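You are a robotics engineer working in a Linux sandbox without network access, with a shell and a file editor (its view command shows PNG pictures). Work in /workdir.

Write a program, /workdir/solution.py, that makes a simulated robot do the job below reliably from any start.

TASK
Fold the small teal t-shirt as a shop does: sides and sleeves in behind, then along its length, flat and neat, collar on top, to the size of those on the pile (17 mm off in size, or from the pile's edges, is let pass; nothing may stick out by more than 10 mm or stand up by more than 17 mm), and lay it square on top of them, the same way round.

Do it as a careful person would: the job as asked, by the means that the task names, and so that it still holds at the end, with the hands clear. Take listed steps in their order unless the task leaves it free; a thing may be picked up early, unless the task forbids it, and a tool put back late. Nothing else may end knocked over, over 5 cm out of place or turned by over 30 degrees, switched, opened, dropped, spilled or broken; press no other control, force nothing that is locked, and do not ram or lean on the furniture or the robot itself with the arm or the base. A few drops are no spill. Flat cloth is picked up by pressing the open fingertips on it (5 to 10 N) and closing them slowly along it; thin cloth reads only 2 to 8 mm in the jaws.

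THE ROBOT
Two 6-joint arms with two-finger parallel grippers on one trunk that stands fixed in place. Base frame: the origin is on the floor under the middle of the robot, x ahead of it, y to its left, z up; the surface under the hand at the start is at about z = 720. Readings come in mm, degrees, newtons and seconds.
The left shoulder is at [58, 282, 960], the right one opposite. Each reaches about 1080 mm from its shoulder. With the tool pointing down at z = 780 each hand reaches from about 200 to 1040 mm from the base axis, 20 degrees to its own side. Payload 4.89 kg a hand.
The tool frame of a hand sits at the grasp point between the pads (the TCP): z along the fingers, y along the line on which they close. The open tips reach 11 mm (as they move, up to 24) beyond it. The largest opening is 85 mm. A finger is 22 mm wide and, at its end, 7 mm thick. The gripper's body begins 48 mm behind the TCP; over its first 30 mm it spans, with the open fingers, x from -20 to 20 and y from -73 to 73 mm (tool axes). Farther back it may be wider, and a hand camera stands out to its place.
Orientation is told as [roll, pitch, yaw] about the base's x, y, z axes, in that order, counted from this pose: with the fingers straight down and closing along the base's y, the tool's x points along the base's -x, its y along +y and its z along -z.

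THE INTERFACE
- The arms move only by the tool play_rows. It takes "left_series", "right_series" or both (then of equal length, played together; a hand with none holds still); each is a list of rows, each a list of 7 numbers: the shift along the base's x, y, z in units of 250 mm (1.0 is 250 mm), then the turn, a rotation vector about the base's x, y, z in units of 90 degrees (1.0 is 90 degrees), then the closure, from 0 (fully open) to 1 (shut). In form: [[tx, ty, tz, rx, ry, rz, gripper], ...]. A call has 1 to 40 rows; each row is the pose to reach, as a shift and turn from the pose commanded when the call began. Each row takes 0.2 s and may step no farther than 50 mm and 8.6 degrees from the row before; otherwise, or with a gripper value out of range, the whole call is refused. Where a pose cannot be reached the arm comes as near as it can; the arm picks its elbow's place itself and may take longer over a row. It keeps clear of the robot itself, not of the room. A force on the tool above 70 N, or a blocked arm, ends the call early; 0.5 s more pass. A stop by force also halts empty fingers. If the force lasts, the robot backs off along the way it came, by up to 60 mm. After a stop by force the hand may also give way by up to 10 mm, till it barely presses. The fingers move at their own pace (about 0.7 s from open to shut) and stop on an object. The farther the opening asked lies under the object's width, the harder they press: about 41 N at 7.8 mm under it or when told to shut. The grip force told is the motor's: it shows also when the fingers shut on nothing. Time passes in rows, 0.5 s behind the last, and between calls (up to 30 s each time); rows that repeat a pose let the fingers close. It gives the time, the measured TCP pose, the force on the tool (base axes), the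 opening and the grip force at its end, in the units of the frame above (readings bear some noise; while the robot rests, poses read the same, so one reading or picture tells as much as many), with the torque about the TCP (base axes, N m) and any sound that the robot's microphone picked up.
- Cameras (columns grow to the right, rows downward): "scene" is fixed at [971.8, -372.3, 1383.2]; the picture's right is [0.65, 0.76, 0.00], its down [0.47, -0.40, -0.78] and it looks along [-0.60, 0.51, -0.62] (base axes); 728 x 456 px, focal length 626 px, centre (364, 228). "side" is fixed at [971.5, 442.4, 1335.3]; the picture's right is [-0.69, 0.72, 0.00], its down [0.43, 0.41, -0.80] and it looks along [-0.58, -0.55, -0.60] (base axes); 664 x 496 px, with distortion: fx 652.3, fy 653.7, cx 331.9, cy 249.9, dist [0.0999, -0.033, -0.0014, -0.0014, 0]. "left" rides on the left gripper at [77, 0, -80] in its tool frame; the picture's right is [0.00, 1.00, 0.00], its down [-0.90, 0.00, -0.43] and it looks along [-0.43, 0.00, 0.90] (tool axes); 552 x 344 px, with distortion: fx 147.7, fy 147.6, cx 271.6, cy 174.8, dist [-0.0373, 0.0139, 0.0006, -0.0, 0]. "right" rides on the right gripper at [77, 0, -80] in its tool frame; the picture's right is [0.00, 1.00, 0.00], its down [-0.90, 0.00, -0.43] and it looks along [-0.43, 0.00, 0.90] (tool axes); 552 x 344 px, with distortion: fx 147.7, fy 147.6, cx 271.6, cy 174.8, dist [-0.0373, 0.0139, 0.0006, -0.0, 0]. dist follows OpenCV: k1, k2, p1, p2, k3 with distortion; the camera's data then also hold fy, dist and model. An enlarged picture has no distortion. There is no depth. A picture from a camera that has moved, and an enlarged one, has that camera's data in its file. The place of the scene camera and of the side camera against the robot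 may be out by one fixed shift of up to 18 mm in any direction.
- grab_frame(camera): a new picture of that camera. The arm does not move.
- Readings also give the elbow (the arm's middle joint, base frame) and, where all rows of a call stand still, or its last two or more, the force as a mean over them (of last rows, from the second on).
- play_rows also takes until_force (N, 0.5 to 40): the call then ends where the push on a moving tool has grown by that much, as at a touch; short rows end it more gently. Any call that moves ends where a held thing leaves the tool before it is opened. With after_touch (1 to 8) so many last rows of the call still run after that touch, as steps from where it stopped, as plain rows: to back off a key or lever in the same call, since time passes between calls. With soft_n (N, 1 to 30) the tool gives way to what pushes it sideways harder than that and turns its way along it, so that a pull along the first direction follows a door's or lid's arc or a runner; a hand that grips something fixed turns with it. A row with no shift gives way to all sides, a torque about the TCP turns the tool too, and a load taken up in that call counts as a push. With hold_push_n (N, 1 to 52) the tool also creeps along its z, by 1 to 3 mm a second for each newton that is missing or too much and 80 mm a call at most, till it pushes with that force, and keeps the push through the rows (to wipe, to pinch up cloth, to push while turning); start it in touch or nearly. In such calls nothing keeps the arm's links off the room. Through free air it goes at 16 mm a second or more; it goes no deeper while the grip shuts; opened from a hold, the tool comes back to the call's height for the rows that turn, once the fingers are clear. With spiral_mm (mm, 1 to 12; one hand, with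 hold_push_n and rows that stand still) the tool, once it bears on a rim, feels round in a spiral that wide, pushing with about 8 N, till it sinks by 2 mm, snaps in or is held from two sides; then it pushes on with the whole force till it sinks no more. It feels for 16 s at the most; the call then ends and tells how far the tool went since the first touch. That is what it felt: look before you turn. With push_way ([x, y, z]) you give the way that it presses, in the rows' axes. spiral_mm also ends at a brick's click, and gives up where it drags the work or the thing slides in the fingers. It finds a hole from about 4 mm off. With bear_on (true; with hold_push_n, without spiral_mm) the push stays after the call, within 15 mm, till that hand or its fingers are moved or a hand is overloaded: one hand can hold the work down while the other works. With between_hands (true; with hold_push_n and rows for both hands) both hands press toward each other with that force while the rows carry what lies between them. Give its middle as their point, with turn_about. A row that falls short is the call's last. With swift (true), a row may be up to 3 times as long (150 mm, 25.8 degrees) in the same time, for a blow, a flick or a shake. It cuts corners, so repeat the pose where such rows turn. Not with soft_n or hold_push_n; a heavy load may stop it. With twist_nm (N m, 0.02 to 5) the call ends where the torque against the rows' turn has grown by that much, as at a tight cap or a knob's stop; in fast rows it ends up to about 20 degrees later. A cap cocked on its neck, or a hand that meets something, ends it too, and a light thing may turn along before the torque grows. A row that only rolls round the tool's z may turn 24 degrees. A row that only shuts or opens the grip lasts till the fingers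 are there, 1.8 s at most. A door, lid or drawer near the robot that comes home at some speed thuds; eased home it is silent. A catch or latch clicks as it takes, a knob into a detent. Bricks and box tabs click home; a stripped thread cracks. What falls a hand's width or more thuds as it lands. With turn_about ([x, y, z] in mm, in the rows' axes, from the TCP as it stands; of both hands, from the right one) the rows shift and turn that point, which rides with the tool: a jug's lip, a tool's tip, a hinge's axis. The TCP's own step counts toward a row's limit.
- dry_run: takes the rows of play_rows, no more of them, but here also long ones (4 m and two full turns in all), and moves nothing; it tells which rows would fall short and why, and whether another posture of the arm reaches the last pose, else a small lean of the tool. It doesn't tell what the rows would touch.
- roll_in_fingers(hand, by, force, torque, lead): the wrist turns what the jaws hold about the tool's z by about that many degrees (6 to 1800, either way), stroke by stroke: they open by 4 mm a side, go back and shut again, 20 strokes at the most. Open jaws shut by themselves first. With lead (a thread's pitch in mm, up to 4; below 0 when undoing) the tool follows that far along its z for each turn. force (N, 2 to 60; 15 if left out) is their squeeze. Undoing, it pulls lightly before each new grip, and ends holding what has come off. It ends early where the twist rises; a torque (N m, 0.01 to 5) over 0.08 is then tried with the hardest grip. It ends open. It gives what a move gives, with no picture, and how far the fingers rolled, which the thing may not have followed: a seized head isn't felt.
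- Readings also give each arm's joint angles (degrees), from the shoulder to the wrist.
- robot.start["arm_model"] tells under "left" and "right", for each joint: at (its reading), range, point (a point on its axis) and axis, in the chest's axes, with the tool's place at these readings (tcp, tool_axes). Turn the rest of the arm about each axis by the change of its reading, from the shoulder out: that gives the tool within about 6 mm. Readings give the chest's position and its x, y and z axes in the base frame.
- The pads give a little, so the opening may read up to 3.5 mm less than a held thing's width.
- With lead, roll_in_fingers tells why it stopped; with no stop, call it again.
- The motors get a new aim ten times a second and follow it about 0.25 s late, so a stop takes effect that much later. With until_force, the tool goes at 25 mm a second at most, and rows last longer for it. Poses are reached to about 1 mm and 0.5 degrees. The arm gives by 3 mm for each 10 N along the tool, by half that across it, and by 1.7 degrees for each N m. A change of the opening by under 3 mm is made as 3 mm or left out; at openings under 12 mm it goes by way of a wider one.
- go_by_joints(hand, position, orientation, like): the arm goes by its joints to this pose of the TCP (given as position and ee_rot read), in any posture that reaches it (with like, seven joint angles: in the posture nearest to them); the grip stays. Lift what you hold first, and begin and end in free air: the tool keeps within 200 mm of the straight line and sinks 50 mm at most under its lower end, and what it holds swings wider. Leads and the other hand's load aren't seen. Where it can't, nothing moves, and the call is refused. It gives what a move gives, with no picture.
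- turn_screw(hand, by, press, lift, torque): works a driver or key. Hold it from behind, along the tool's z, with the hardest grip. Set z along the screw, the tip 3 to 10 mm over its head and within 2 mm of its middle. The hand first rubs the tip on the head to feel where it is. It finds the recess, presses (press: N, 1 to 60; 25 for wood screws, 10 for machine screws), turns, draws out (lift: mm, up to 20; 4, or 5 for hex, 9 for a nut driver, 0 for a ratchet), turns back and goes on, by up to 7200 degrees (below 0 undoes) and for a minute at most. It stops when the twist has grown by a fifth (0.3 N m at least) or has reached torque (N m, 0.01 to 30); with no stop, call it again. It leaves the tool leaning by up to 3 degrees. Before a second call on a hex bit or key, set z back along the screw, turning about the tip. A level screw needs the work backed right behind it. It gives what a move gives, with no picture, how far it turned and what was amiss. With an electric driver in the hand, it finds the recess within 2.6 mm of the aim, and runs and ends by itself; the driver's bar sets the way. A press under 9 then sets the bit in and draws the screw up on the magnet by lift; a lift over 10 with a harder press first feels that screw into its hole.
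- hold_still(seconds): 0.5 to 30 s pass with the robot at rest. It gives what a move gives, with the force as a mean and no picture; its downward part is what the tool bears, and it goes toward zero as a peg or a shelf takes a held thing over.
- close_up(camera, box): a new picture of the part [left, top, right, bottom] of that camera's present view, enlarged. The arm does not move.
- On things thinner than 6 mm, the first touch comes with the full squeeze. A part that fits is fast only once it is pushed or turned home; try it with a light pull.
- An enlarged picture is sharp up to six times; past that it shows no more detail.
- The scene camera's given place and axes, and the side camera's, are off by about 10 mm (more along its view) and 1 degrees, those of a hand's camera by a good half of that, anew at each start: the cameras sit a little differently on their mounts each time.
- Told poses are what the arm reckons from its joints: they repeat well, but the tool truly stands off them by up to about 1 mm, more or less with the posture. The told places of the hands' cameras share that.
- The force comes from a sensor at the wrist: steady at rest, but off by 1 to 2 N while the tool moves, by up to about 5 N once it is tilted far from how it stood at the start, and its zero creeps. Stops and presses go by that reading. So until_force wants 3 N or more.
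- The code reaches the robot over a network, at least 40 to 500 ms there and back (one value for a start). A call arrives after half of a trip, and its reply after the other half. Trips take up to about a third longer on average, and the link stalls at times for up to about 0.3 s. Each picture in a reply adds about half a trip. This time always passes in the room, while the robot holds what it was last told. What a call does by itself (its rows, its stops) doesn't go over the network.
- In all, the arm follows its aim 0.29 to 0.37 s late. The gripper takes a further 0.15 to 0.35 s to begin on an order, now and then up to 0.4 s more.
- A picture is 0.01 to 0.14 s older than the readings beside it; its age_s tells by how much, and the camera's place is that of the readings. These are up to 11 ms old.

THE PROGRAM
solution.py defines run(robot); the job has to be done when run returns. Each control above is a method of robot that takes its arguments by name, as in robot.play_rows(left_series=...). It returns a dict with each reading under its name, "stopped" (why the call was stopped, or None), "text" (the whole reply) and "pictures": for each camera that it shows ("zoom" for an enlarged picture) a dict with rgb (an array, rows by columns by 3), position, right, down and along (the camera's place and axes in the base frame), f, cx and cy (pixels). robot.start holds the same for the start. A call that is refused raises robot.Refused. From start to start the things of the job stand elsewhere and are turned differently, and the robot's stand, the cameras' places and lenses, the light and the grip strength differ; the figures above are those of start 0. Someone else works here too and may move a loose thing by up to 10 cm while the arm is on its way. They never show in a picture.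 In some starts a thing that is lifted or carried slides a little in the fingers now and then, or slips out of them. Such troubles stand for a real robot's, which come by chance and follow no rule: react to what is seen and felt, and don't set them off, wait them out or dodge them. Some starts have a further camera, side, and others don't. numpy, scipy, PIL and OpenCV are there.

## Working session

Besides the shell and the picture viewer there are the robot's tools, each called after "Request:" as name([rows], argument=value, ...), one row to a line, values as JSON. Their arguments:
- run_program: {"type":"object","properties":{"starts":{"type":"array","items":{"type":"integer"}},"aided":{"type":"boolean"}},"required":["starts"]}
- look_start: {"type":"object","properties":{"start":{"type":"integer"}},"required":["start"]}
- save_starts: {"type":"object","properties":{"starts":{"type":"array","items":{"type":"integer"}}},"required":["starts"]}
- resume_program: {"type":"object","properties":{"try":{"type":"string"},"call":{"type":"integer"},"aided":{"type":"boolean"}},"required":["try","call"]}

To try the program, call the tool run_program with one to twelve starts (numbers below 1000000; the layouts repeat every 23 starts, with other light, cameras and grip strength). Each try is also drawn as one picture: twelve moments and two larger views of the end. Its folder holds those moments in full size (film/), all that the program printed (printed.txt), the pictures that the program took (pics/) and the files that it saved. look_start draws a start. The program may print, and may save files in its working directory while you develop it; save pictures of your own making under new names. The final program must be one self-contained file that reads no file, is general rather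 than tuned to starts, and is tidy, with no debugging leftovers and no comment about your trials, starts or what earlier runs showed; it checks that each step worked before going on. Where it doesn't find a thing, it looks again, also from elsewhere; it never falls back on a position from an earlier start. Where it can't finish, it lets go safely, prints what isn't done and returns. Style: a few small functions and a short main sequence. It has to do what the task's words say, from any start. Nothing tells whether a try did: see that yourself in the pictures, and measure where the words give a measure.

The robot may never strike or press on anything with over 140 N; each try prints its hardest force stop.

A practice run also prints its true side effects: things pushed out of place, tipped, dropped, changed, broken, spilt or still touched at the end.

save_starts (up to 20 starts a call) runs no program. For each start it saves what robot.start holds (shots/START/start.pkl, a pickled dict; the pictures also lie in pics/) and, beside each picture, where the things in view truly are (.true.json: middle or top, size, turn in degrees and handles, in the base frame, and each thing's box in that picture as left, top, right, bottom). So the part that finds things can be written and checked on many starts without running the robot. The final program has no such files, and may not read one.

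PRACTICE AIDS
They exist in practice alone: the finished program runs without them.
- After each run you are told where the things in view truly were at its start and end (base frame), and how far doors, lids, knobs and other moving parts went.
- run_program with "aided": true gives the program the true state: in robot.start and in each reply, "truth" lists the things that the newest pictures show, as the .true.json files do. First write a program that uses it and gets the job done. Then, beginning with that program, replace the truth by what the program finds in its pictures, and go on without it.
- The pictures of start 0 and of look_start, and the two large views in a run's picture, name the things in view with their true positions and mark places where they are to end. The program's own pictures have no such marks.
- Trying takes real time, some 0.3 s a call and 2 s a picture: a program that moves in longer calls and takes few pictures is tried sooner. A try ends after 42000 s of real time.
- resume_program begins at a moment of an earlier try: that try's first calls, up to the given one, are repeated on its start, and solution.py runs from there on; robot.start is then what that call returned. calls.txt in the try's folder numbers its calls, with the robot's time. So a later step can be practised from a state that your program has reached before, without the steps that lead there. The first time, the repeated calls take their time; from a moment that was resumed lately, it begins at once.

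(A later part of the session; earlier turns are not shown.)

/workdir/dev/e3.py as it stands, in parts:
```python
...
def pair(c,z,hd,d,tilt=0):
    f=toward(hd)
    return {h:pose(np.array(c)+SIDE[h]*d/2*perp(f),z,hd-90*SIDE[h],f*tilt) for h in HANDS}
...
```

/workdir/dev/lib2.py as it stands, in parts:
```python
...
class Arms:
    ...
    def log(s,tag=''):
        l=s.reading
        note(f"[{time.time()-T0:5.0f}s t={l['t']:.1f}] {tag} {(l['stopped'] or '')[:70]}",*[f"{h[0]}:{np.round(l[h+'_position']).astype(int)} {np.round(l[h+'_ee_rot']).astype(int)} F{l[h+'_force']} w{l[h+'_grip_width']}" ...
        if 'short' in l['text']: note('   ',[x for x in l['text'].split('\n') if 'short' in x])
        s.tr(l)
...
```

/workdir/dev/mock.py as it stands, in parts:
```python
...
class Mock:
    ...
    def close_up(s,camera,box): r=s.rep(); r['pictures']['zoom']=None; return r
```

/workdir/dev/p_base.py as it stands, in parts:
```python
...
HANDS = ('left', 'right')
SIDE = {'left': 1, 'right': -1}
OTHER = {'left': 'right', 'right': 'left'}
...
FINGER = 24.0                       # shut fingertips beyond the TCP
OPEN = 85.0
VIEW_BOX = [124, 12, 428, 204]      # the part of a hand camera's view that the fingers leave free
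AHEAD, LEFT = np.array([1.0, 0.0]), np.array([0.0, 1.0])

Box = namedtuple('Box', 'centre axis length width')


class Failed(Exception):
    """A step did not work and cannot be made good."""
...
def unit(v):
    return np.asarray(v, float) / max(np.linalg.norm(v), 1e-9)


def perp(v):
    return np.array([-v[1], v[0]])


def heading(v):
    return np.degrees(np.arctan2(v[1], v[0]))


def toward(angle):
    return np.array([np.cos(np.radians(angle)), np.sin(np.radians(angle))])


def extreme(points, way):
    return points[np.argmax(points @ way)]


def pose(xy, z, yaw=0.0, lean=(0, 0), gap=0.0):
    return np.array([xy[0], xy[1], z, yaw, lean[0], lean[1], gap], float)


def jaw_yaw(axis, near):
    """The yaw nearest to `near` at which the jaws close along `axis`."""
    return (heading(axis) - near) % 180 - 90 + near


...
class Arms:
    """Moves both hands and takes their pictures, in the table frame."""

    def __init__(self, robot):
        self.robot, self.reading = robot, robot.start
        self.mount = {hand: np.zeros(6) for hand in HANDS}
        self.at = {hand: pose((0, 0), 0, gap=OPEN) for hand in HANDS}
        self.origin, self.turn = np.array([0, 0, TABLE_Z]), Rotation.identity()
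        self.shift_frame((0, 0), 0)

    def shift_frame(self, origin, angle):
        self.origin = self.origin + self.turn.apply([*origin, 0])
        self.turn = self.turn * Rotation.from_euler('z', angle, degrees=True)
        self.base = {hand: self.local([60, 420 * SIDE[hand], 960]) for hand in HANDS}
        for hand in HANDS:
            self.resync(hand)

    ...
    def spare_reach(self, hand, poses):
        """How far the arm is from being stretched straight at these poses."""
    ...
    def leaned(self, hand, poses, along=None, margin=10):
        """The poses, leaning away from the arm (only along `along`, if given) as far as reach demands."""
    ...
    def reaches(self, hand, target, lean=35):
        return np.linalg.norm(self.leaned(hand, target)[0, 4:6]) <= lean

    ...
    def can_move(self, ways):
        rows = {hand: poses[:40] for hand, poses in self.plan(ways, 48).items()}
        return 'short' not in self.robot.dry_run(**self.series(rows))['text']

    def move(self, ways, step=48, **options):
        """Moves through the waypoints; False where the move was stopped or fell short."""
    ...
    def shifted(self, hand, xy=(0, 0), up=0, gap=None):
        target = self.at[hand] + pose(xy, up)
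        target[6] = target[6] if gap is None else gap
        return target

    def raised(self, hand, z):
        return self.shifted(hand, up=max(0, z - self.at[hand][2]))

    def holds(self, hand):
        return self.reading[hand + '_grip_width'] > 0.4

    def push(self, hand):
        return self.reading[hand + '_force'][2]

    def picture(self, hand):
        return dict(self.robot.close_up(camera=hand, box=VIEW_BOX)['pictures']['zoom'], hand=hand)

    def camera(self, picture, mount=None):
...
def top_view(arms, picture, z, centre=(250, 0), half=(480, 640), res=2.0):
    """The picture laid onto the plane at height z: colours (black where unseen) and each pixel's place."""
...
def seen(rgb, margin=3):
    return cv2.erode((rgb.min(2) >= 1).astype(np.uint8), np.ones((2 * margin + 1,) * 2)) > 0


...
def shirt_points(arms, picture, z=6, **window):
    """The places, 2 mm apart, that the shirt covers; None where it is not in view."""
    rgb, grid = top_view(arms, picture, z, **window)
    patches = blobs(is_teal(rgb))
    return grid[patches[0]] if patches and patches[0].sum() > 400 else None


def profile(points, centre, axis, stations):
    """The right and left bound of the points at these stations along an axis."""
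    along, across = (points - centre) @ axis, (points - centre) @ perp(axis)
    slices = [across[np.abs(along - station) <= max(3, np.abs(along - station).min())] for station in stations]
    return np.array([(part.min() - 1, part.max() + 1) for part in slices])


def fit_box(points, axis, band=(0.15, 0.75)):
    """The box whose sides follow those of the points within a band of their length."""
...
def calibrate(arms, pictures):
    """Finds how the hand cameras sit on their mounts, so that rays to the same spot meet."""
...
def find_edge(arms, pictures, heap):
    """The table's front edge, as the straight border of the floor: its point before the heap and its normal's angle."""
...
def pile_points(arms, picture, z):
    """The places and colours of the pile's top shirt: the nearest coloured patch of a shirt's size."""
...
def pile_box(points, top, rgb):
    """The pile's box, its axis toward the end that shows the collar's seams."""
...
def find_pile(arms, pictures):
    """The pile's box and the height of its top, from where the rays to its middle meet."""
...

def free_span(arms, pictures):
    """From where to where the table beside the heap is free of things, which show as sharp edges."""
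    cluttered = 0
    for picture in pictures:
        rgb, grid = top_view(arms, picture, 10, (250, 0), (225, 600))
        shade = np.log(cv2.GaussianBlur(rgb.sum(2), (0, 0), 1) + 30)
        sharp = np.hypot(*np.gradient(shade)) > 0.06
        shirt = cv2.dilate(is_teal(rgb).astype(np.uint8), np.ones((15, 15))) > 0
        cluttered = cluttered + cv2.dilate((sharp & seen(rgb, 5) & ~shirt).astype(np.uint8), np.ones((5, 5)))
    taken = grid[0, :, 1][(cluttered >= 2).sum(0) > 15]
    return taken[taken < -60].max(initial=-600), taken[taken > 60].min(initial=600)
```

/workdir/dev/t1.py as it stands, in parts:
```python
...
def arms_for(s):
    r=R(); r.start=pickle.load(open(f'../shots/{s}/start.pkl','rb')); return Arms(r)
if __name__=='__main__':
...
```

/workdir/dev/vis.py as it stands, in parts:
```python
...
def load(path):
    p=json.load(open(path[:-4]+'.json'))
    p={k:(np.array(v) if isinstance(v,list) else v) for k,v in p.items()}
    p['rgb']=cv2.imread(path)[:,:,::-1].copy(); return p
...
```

View /workdir/dev/v.png

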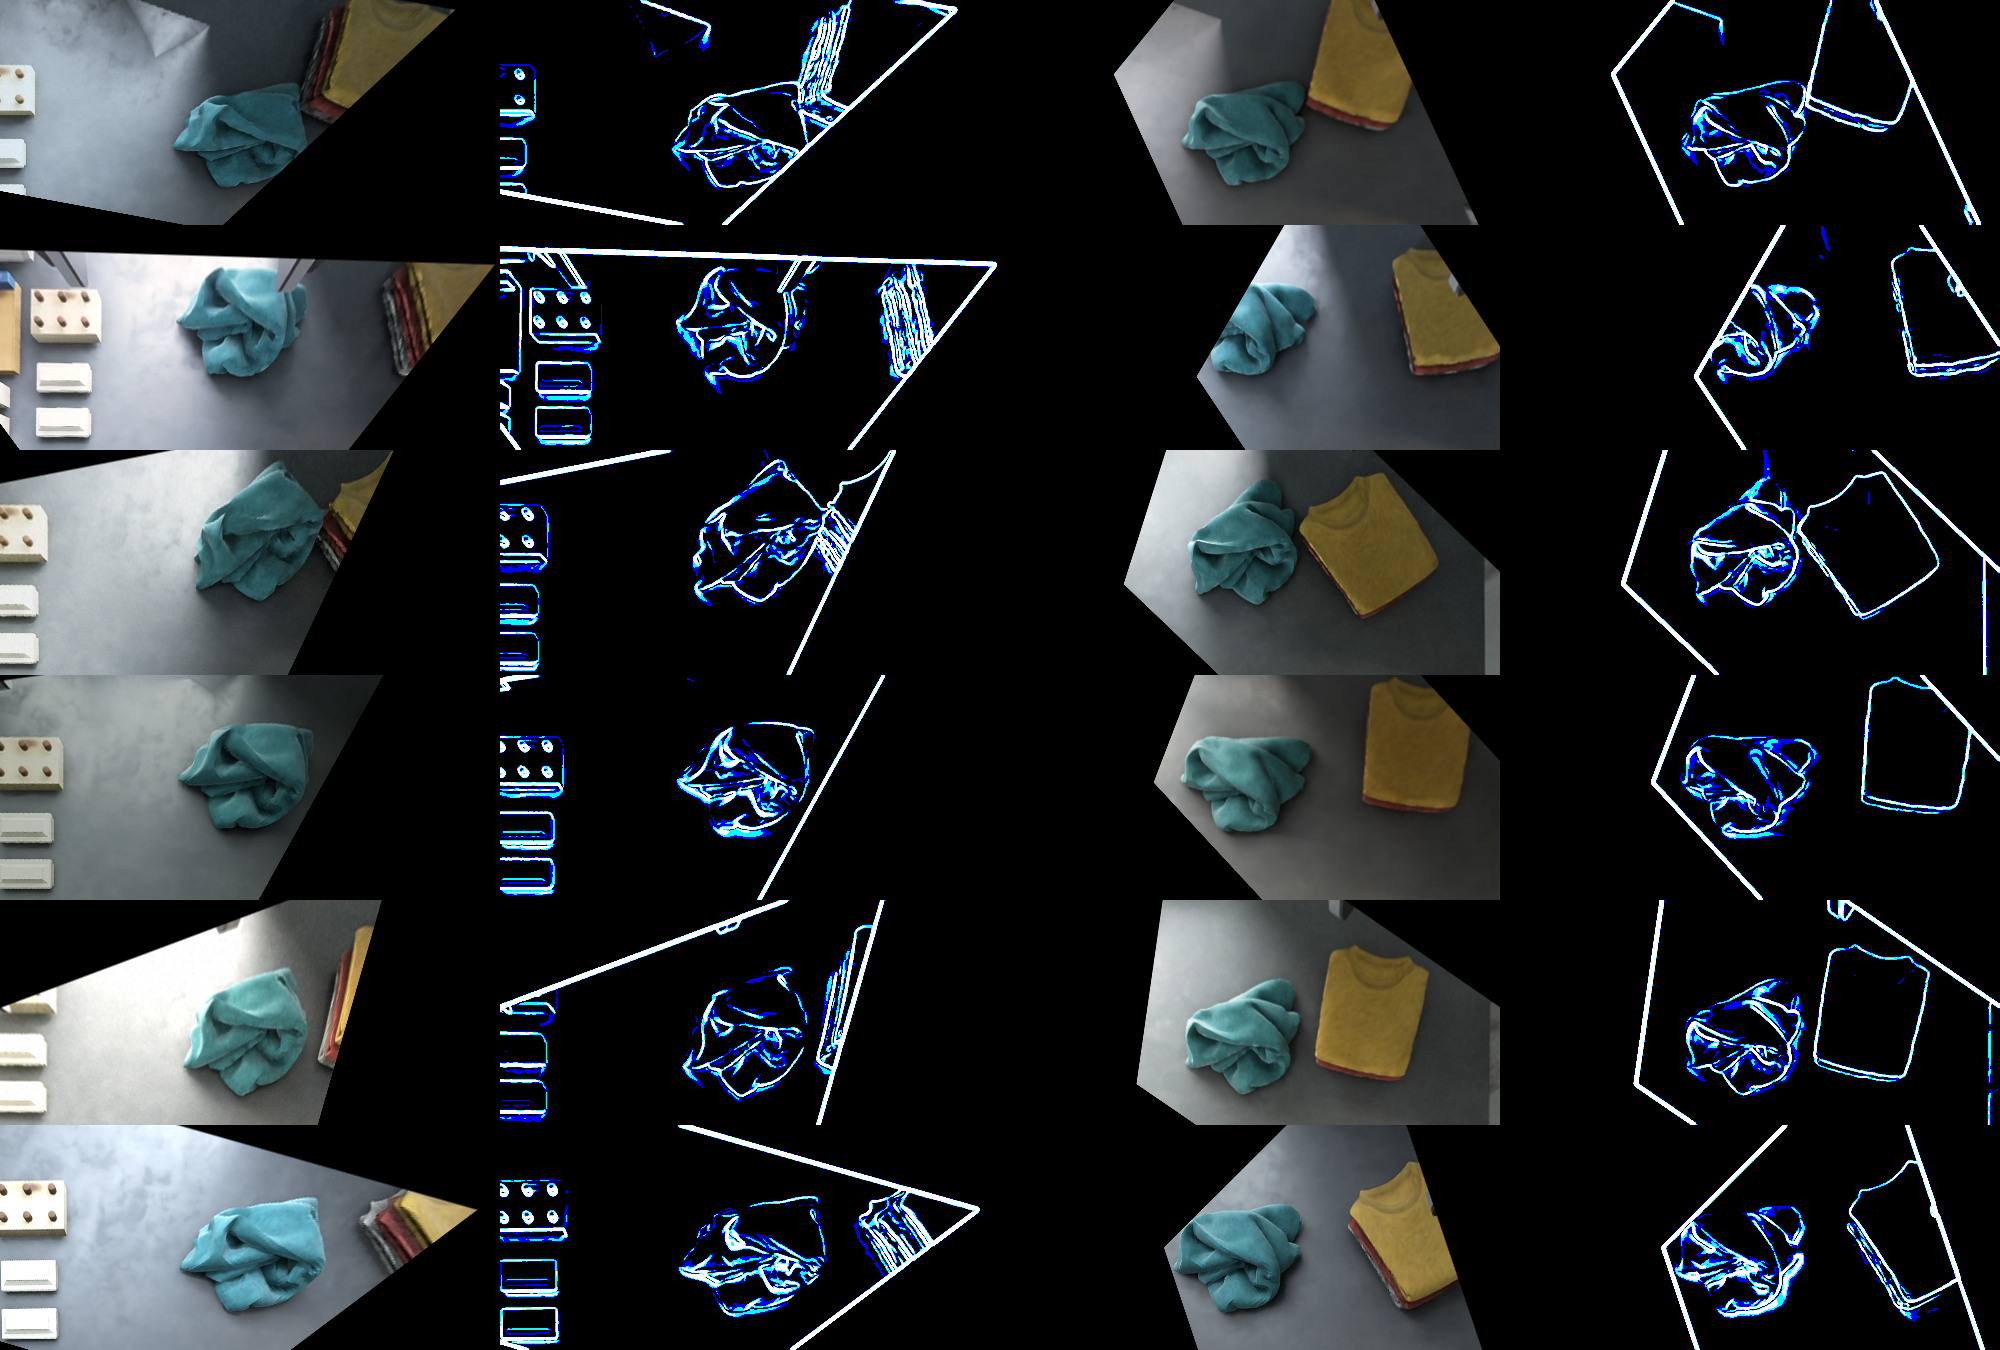

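```bash
cd /workdir/dev; python - <<'E'
import pickle,numpy as np
for s in list(range(0,23,3))+[46,69,92]:
    st=pickle.load(open(f'../shots/{s}/start.pkl','rb')); print(s,[(p['f'],p['cx'],p['cy'],p['rgb'].shape[:2],np.round(p.get('dist',[0])[:2],3).tolist()) for k,p in st['pictures'].items() if k in('left','right')])
s=open('p_base.py').read()
s=s.replace("VIEW_BOX = [124, 12, 428, 204]      # the part of a hand camera's view that the fingers leave free\n","")
s=s.replace('''        return dict(self.robot.close_up(camera=hand, box=VIEW_BOX)['pictures']['zoom'], hand=hand)
''','''        """An enlarged picture of the part of a hand camera's view that the fingers leave free."""
        lens = self.robot.start['pictures'][hand]
        box = np.array([-1.03, -1.1, 1.03, 0.19]) * lens['f'] + [lens['cx'], lens['cy']] * 2
        reply = self.robot.close_up(camera=hand, box=[int(max(0, side)) for side in box])
        return dict(reply['pictures']['zoom'], hand=hand)
''')
i=s.index('def free_span')
s=s[:i]+'''def left_bound(arms, pictures, beyond):
    """Where, left of `beyond`, other things begin on the table; they show as sharp edges in several pictures."""
    cluttered = 0
    for picture in pictures:
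        rgb, grid = top_view(arms, picture, 10, (250, 0), (225, 600))
        shade = np.log(cv2.GaussianBlur(rgb.sum(2), (0, 0), 1) + 30)
        sharp = (np.hypot(*np.gradient(shade)) > 0.09) & seen(rgb, 5)
        cluttered = cluttered + cv2.dilate(sharp.astype(np.uint8), np.ones((5, 5)))
    taken = grid[0, :, 1][(cluttered >= 2).sum(0) > 20]
    return taken[taken > beyond].min(initial=600) + 6
'''
s=s.replace("Box = namedtuple('Box', 'centre axis length width')\n","""Box = namedtuple('Box', 'centre axis length width')
Grip = namedtuple('Grip', 'edge outward yaw')    # a point of the cloth's edge, the way out there, a yaw to stay near
""")
open('p_base.py','w').write(s)
E
cat > p_act.py <<'E'


# ---------------------------------------------------------------- looking

def parked(hand):
    return pose((250, 320 * SIDE[hand]), 300, gap=OPEN)


def with_others_parked(arms, ways):
    """The ways, with one more for each hand that is neither in them nor holding cloth."""
    legs = len(next(iter(ways.values())))
    idle = {hand: [arms.raised(hand, 90)] + [parked(hand)] * (legs - 1) for hand in HANDS if arms.at[hand][6] > 0}
    return {**idle, **ways}


def view_from(arms, hand, spot):
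    arms.move(with_others_parked(arms, {hand: [arms.raised(hand, 90), spot, spot]}))
    return arms.picture(hand)


def look(arms, centre, hand=None, z=6, height=385):
    """The shirt's points, seen from above a place; from further ones too, till all of it is in view."""
    for shift in [(0, 0), (-120, 0), (120, 0), (0, -150), (0, 150)]:
        spot = pose(np.add(centre, shift), height, gap=OPEN)
        eye = hand or max(HANDS, key=lambda h: arms.spare_reach(h, spot)[0])
        points = shirt_points(arms, view_from(arms, eye, spot), z)
        if points is not None:
            return points
    raise Failed('the teal shirt is nowhere to be seen')


def first_look(arms):
    """Sets the table frame roughly, with the heap straight ahead; returns the heap's place."""
    pictures = [dict(arms.robot.start['pictures'][hand], hand=hand) for hand in HANDS]
    for yaw, lean in [(0, -20), (0, 20), (60, 0), (-60, 0), (0, 0)]:
        patches = [shirt_points(arms, p, 25, centre=(600, 0), half=(500, 800)) for p in pictures]
        if any(patch is not None for patch in patches):
            heap = np.vstack([patch for patch in patches if patch is not None]).mean(0)
            edge = find_edge(arms, pictures, heap)
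            if edge:
                arms.shift_frame(*edge)
                return np.array([np.linalg.norm(heap - edge[0]), 0])
        arms.move({hand: [pose(arms.at[hand], 385, yaw, (lean, 0), OPEN)] * 2 for hand in HANDS})
        pictures += [arms.picture(hand) for hand in HANDS]
    raise Failed("the shirt and the table's edge were not found")


def survey(arms):
    """Calibrates the cameras and sets the table frame; returns the heap's place, the pile's box and its height."""
    heap = first_look(arms)
    pictures = []
    for x, y, z, yaw, lean in [(-60, 215, 385, 0, 0), (0, 190, 330, -75, 0), (0, 230, 260, 0, 14), (0, 250, 340, 65, 0)]:
        arms.move({hand: [pose(heap + (x, y * SIDE[hand]), z, yaw * SIDE[hand], (lean, 0), OPEN)] * 2 for hand in HANDS})
        pictures += [arms.picture(hand) for hand in HANDS]
    calibrate(arms, pictures)
    edge = find_edge(arms, pictures, heap)
    if edge:
        arms.shift_frame(*edge)
    found = find_pile(arms, pictures)
    for x, y, yaw in [(220, -280, 0), (260, -280, 50), (260, -240, -50)]:
        if not found:
            pictures.append(view_from(arms, 'right', pose((x, y), 400, yaw, gap=OPEN)))
            found = find_pile(arms, pictures)
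    if not found:
        raise Failed('the pile was not found')
    pile, height = found
    pile_side = pile.centre[1] + (abs(pile.axis[0]) * pile.width + abs(pile.axis[1]) * pile.length) / 2
    leftmost = left_bound(arms, pictures[:8:2], 200) - SPAN / 2 - 25
    between_arms = (arms.base['left'][1] + arms.base['right'][1]) / 2
    lane = min(max(between_arms, pile_side + SPAN / 2 + 30), leftmost)
    arms.shift_frame((0, lane), 0)
    return heap - (0, lane), pile._replace(centre=pile.centre - (0, lane)), height


# ---------------------------------------------------------------- handling cloth

def over_edge(arms, hand, grip, depth, gap):
    """The pose with the open fingertips on the table, one of them `depth` inside the cloth's edge."""
    target = pose(grip.edge - grip.outward * (depth - gap / 2), np.interp(gap, [30, 47], [1.6, 0.5]),
                  jaw_yaw(grip.outward, grip.yaw), gap=gap)
    return arms.leaned(hand, target, perp(grip.outward), 16)[0]


def seen_closely(arms, hand, grip):
    """The grip, set on the cloth's edge as the hovering hand sees it."""
    points = shirt_points(arms, arms.picture(hand), centre=grip.edge, half=(70, 70), res=1.0)
    if points is not None:
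        ahead = (points - grip.edge)[np.abs((points - grip.edge) @ perp(grip.outward)) < 4] @ grip.outward
        if len(ahead) and abs(ahead.max()) < 30:
            return grip._replace(edge=grip.edge + grip.outward * ahead.max())
    return grip


def pinch(arms, grips, depth, gap=32):
    """Presses the open fingertips across the cloth's edge, shuts them and lifts a little; retries a miss."""
    for deeper in (0, 5, 10):
        hover = {hand: over_edge(arms, hand, grip, depth, gap) + pose((0, 0), 110) for hand, grip in grips.items()}
        arms.move(with_others_parked(arms, {hand: [arms.raised(hand, 90), spot, spot] for hand, spot in hover.items()}))
        down = {hand: over_edge(arms, hand, seen_closely(arms, hand, grip), depth + deeper, gap + deeper)
                for hand, grip in grips.items()}
        arms.move({hand: [spot + pose((0, 0), 18), spot, spot] for hand, spot in down.items()}, step=[48, 11, 48])
        ease = {hand: np.clip((arms.push(hand) - 5) / 4, -1.2, 3) for hand in grips}
        arms.move({hand: [arms.shifted(hand, up=up), arms.shifted(hand, up=up, gap=0), arms.shifted(hand, up=16, gap=0)]
                   for hand, up in ease.items()})
        grips = {hand: grip for hand, grip in grips.items() if not arms.holds(hand)}
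        if not grips:
            return
    raise Failed('the cloth could not be pinched')


def let_go(arms, onward, gap=36):
    """Opens the hands and draws them off the cloth, each along its own way."""
    arms.move({hand: [arms.shifted(hand, gap=gap), arms.shifted(hand, way * 25, 12, gap), arms.shifted(hand, way * 30, 70, gap)]
               for hand, way in onward.items()})


def carry(arms, ways, step=48):
    """Moves hands that hold cloth, and checks that they got there and still hold it."""
    if not arms.move(ways, step) or not all(arms.holds(hand) for hand in ways):
        raise Failed('the cloth slipped or the arm was stopped')


def hang_and_lay(arms, span, end, yaws):
    """Lifts the shirt clear, pulls it taut and drags it in over the table's edge; returns how far short it ended."""
    def abreast(*stations):
        return {hand: [pose((x, SIDE[hand] * span / 2), z, yaws[hand], (lean, 0)) for x, z, lean in stations]
                for hand in HANDS}

    carry(arms, {hand: [arms.raised(hand, 110), *way] for hand, way in abreast((0, 450, 0)).items()})
    arms.move({hand: [arms.shifted(hand, LEFT * SIDE[hand] * 75)] for hand in HANDS}, step=5, until_force=3)
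    span = arms.at['left'][1] - arms.at['right'][1] - 8
    last = end
    while not all(arms.reaches(hand, way[0], 36) for hand, way in abreast((last, 8, -15)).items()):
        last -= 10
    for out, low in [(-80, 110), (-70, 190), (-50, 260), (-10, 320), (50, 340)]:
        dip = [(out - 10, 380, 0), (out, low, 0), (out + 10 + low, 40, -15)]
        if arms.can_move(abreast(*dip)):
            break
    carry(arms, abreast(*dip, (last, 8, -15)))
    return end - last


def drag_on(arms, distance):
    """Finishes a lay that one arm cannot reach to: the other drags by the middle of the leading edge."""
    hand = max(HANDS, key=lambda h: arms.spare_reach(h, pose(arms.at[h], 0))[0])
    let_go(arms, {hand: AHEAD}, 44)
    points = look(arms, (arms.at[hand][0] - 60, SIDE[hand] * 120), hand)
    pinch(arms, {hand: Grip(extreme(points[np.abs(points[:, 1]) < 8], AHEAD), AHEAD, -90 * SIDE[hand])}, 22, 36)
    let_go(arms, {OTHER[hand]: AHEAD}, 44)
    carry(arms, {hand: [pose(arms.at[hand][:2] + AHEAD * distance, 8, arms.at[hand][3], (-15, 0))]})
    let_go(arms, {hand: AHEAD}, 44)


def lay_out(arms, span, end, yaws):
    short = hang_and_lay(arms, span, end, yaws)
    if short > 45:
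        drag_on(arms, short)
    else:
        let_go(arms, {hand: AHEAD for hand in HANDS}, 44)


def turn_over(arms, targets, lean):
    """Carries the held edges over in an arc and lets go, the fingers pointing back along the cloth."""
    reach = max(np.linalg.norm(target[:2] - arms.at[hand][:2]) for hand, target in targets.items())
    share = np.linspace(0, 1, int(reach / 30) + 2)[1:, None]
    onward = {hand: unit(target[:2] - arms.at[hand][:2]) for hand, target in targets.items()}
    ways = {}
    for hand, target in targets.items():
        shift = target + pose((0, 0), 0, 0, -lean * onward[hand]) - arms.at[hand]
        ways[hand] = list(arms.at[hand] + shift * (share / 2 + (1 - np.cos(np.pi * share)) / 4)
                          + pose((0, 0), TUNE['arc'] * reach - 8) * np.sin(np.pi * share))
    carry(arms, ways)
    let_go(arms, onward)


# ---------------------------------------------------------------- spreading

def take_heap(arms, points):
    """Pinches the two tips of the shirt that lie farthest apart, and returns the distance between the hands."""
    hull = cv2.convexHull(points.astype(np.float32))[:, 0]
    tips = sorted(max(combinations(hull, 2), key=lambda pair: np.linalg.norm(pair[0] - pair[1])), key=lambda tip: -tip[1])
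    across = -perp(unit(tips[0] - tips[1]))
    grips = {}
    for hand, tip, inset in zip(HANDS, tips, (20, 28)):
        middle = tip + inset * unit(points[np.linalg.norm(points - tip, axis=1) < 55].mean(0) - tip)
        grips[hand] = Grip(middle, across, heading(across) - 90 * SIDE[hand])
    pinch(arms, grips, 22.5, 45, refine=False)
    return np.linalg.norm(arms.at['left'][:2] - arms.at['right'][:2])


def open_up(arms, points):
    """Shakes the heap out by its tips, then by its sleeves, so that it lies open with the hem near."""
    facing = {hand: -90 * SIDE[hand] for hand in HANDS}
    hang_and_lay(arms, take_heap(arms, points), 400, facing)
    held = arms.at['left'][:2]
    let_go(arms, {'left': AHEAD}, 44)
    points = look(arms, (held[0] - 170, held[1] + 30), 'left')
    distance = np.linalg.norm(points - held, axis=1)
    sleeve = extreme(points[(distance > 130) & (distance < 205)], unit((-0.3, 1)))
    pinch(arms, {'left': Grip(sleeve + AHEAD * 12, LEFT, 0)}, 28, 40)
    lay_out(arms, 330, 400, facing)


def hem_corners(points, outward):
    """The corners of the edge that faces this way, by the side they lie on."""
    return {hand: extreme(points, outward + LEFT * SIDE[hand] * 0.8) for hand in HANDS}


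def turn_by_hem(arms, points):
    """Takes each near hem corner with the opposite hand and lays the shirt out again, collar near."""
    corners = hem_corners(points, -AHEAD)
    outward = perp(unit(corners['left'] - corners['right']))
    first = max(HANDS, key=lambda h: arms.spare_reach(h, pose(corners[h] + AHEAD * 250, 0))[0]
                + arms.spare_reach(OTHER[h], pose(corners[h], 0))[0])
    second, side = OTHER[first], SIDE[first]
    inward = perp(outward) * -side
    pinch(arms, {first: Grip(corners[second] + inward * 16, outward, -90 * side)}, TUNE['hem_depth'])
    start = arms.at[first]
    carry(arms, {first: [pose(corners[first] + toward(heading(-inward) + side * angle) * radius, z, start[3] + side * angle)
                         for angle, radius, z in [(12, 265, 70), (45, 230, 130), (85, 230, 120)]]})
    near = shirt_points(arms, view_from(arms, second, pose(corners[first], 150, -90 * side, gap=32)),
                        centre=corners[first], half=(90, 90), res=1.0)
    corner = corners[first] if near is None else extreme(near, outward + inward * 0.6)
    pinch(arms, {second: Grip(corner - inward * 16, outward, -90 * side)}, TUNE['hem_depth'])
    middle = (arms.at[first][:2] + arms.at[second][:2]) / 2
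    carry(arms, {hand: [pose(middle + toward(side * angle) * 115 * (1 if hand == first else -1), z, side * yaw)
                        for angle, z, yaw in [(0, 200, 0 if hand == first else -40), (45, 380, 45), (90, 450, 90)]]
                 for hand in HANDS})
    lay_out(arms, 240, 440, dict.fromkeys(HANDS, 90 * side))


# ---------------------------------------------------------------- folding

def body_box(points):
    """The flat shirt's box, its axis from the middle of the hem end to the middle of the collar."""
    box = fit_box(points, -AHEAD, (0.1, 0.5))
    stations = np.array([-0.3 * box.length, box.length / 2 - 20])
    middle = profile(points, box.centre, box.axis, stations).mean(1)
    slope = np.diff(middle)[0] / np.diff(stations)[0]
    return box._replace(centre=box.centre + perp(box.axis) * (middle[0] - slope * stations[0]),
                        axis=unit(box.axis + slope * perp(box.axis)))


def fold_side(arms, points, body, hand, width, z):
    """Turns one side over by its sleeve, along a crease that draws in a little toward the hem."""
    outward = -perp(body.axis) * SIDE[hand]
    upper = points[(points - body.centre) @ body.axis > 0.1 * body.length]
    pinch(arms, {hand: Grip(extreme(upper, outward), outward, 0)}, TUNE['sleeve_depth'])
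    normal = unit(outward - np.tan(np.radians(TUNE['taper'])) * body.axis)
    crease = body.centre + body.axis * 0.35 * body.length + outward * (width / 2 + TUNE['roll'])
    held = arms.at[hand]
    target = held[:2] - 2 * ((held[:2] - crease) @ normal) * normal
    turn_over(arms, {hand: pose(target, z, held[3] + 2 * SIDE[hand] * -TUNE['taper'])}, 20)


def fold_length(arms, points, pile):
    """Turns the collar end over onto the hem, after drawing the strip near enough for both arms."""
    strip = fit_box(points, -AHEAD)
    grips = {}
    for hand in HANDS:
        outward = -perp(strip.axis) * SIDE[hand]
        across = (points - strip.centre) @ outward
        bound = across[(points - strip.centre) @ strip.axis > strip.length / 2 - 50].max()
        grips[hand] = Grip(extreme(points[np.abs(across - bound + 17) < 3], strip.axis), strip.axis, -90 * SIDE[hand])
    pinch(arms, grips, TUNE['shoulder_depth'])
    crease = strip.centre + strip.axis * (strip.length / 2 - pile.length - TUNE['loop'])
    targets = {hand: pose(arms.at[hand][:2] - 2 * ((arms.at[hand][:2] - crease) @ strip.axis - TUNE['loop2']) * strip.axis,
                          20, arms.at[hand][3], (0, -6 * SIDE[hand])) for hand in HANDS}
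    abreast = pile.centre[0] + (strip.centre[1] - pile.centre[1]) * np.tan(np.radians(-heading(pile.axis))) * 0.6
    back = max(0, crease[0] + pile.length / 2 - max(abreast, 150))
    while not all(arms.reaches(hand, target + pose(strip.axis * back, 0), 22) for hand, target in targets.items()):
        back += 10
    back = min(back, crease[0] - 20) if back > 25 else 0
    if back:
        carry(arms, {hand: [arms.shifted(hand, strip.axis * back)] for hand in HANDS}, 30)
    turn_over(arms, {hand: target + pose(strip.axis * back, 0) for hand, target in targets.items()}, 12)
    return crease + strip.axis * (back - pile.length / 2), -strip.axis


# ---------------------------------------------------------------- stacking

def find_pile_again(arms, pile, height):
    for shift in [(0, 50), (-90, 90), (90, 90)]:
        found = pile_points(arms, view_from(arms, 'right', pose(pile.centre + shift, 380, gap=OPEN)), height - 10)
        if found:
            return pile_box(*found)
    raise Failed('the pile was not found again')


def towing_path(start, goal, lead):
    """Poses (point and way) of a hitch `lead` ahead of a trailer's axle, from one pose of the axle to another."""
    (first, way_a), (last, way_b) = start, goal
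    bend_end = last - way_b * 70
    third = np.linalg.norm(bend_end - first) / 3
    knots = np.array([first, first + way_a * third, bend_end - way_b * third, bend_end])
    t = np.linspace(0, 1, 9)[:, None]
    axle = np.hstack([(1 - t) ** 3, 3 * t * (1 - t) ** 2, 3 * t * t * (1 - t), t ** 3]) @ knots
    ways = [unit(way) for way in np.hstack([(1 - t) ** 2, 2 * t * (1 - t), t * t]) @ np.diff(knots, axis=0)]
    return [(point + way * lead, way) for point, way in zip([*axle[1:], last - way_b * 35, last], [*ways[1:], way_b, way_b])]


def stack(arms, packet, pile, height):
    """Tows the folded shirt by the middle of its side up onto the pile."""
    outward, onward = -perp(packet.axis), -perp(pile.axis)
    pinch(arms, {'right': Grip(packet.centre + outward * packet.width / 2 - packet.axis * TUNE['hitch'], outward, 0)},
          TUNE['side_depth'], TUNE['side_gap'])
    held = arms.at['right'][:2] - packet.centre
    goal = pile.centre + pile.axis * (held @ packet.axis) + onward * (held @ outward + TUNE['over'])
    way = []
    for point, ahead in towing_path((arms.at['right'][:2] - outward * 160, outward), (goal - onward * 160, onward), 160):
        to_go = np.linalg.norm(goal - point)
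        z = np.interp(to_go, [0, 60, 140, 260, 400], [height + 26, height + 34, height + 55, height + 62, 55])
        way.append(pose(point, z, heading(ahead) + 90, onward * np.interp(to_go, [0, 150], [TUNE['wall'], 0])))
    carry(arms, {'right': way}, 25)
    arms.picture('right')
    arms.move({'right': [arms.shifted('right', up=-TUNE['settle'])]}, step=5, until_force=3)
    let_go(arms, {'right': onward * TUNE['wipe']}, TUNE['open'])


def run(robot):
    arms = Arms(robot)
    heap, pile, height = survey(arms)
    open_up(arms, look(arms, heap, z=8, height=330))
    turn_by_hem(arms, look(arms, (220, 0)))
    points = look(arms, (240, 0))
    body = body_box(points)
    fold_side(arms, points, body, 'left', pile.width, 14)
    points = look(arms, (240, 0))
    fold_side(arms, points, body, 'right', pile.width, 20)
    place, axis = fold_length(arms, look(arms, (240, 0), z=10), pile)
    pile = find_pile_again(arms, pile, height)
    packet = fit_box(look(arms, place, 'right', z=16, height=300), axis)
    stack(arms, packet, pile, height)
    look(arms, pile.centre + (0, 50), 'right', z=height + 12, height=360)
E
python - <<'E'
s=open('/workdir/dev/p_act.py').read()
s=s.replace("def pinch(arms, grips, depth, gap=32):","def pinch(arms, grips, depth, gap=32, refine=True):")
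s=s.replace("seen_closely(arms, hand, grip), depth + deeper","seen_closely(arms, hand, grip) if refine else grip, depth + deeper")
open('/workdir/dev/p_act.py','w').write(s)
s=open('/workdir/dev/p_base.py').read()
s=s.replace("OPEN = 85.0\n","OPEN = 85.0\nSPAN = 490.0                        # the shirt from sleeve to sleeve\n")
open('/workdir/dev/p_base.py','w').write(s)
E
```

```text
0 [(147.7, 271.6, 174.8, (344, 552), [-0.037, 0.014]), (147.7, 271.6, 174.8, (344, 552), [-0.037, 0.014])]
3 [(147.7, 271.6, 174.8, (344, 552), [-0.037, 0.014]), (147.7, 271.6, 174.8, (344, 552), [-0.037, 0.014])]
6 [(147.7, 271.6, 174.8, (344, 552), [-0.037, 0.014]), (147.7, 271.6, 174.8, (344, 552), [-0.037, 0.014])]
9 [(147.7, 271.6, 174.8, (344, 552), [-0.037, 0.014]), (147.7, 271.6, 174.8, (344, 552), [-0.037, 0.014])]
12 [(147.7, 271.6, 174.8, (344, 552), [-0.037, 0.014]), (147.7, 271.6, 174.8, (344, 552), [-0.037, 0.014])]
15 [(147.7, 271.6, 174.8, (344, 552), [-0.037, 0.014]), (147.7, 271.6, 174.8, (344, 552), [-0.037, 0.014])]
18 [(147.7, 271.6, 174.8, (344, 552), [-0.037, 0.014]), (147.7, 271.6, 174.8, (344, 552), [-0.037, 0.014])]
21 [(147.7, 271.6, 174.8, (344, 552), [-0.037, 0.014]), (147.7, 271.6, 174.8, (344, 552), [-0.037, 0.014])]
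46 [(147.7, 271.6, 174.8, (344, 552), [-0.037, 0.014]), (147.7, 271.6, 174.8, (344, 552), [-0.037, 0.014])]
69 [(147.7, 271.6, 174.8, (344, 552), [-0.037, 0.014]), (147.7, 271.6, 174.8, (344, 552), [-0.037, 0.014])]
92 [(147.7, 271.6, 174.8, (344, 552), [-0.037, 0.014]), (147.7, 271.6, 174.8, (344, 552), [-0.037, 0.014])]
```

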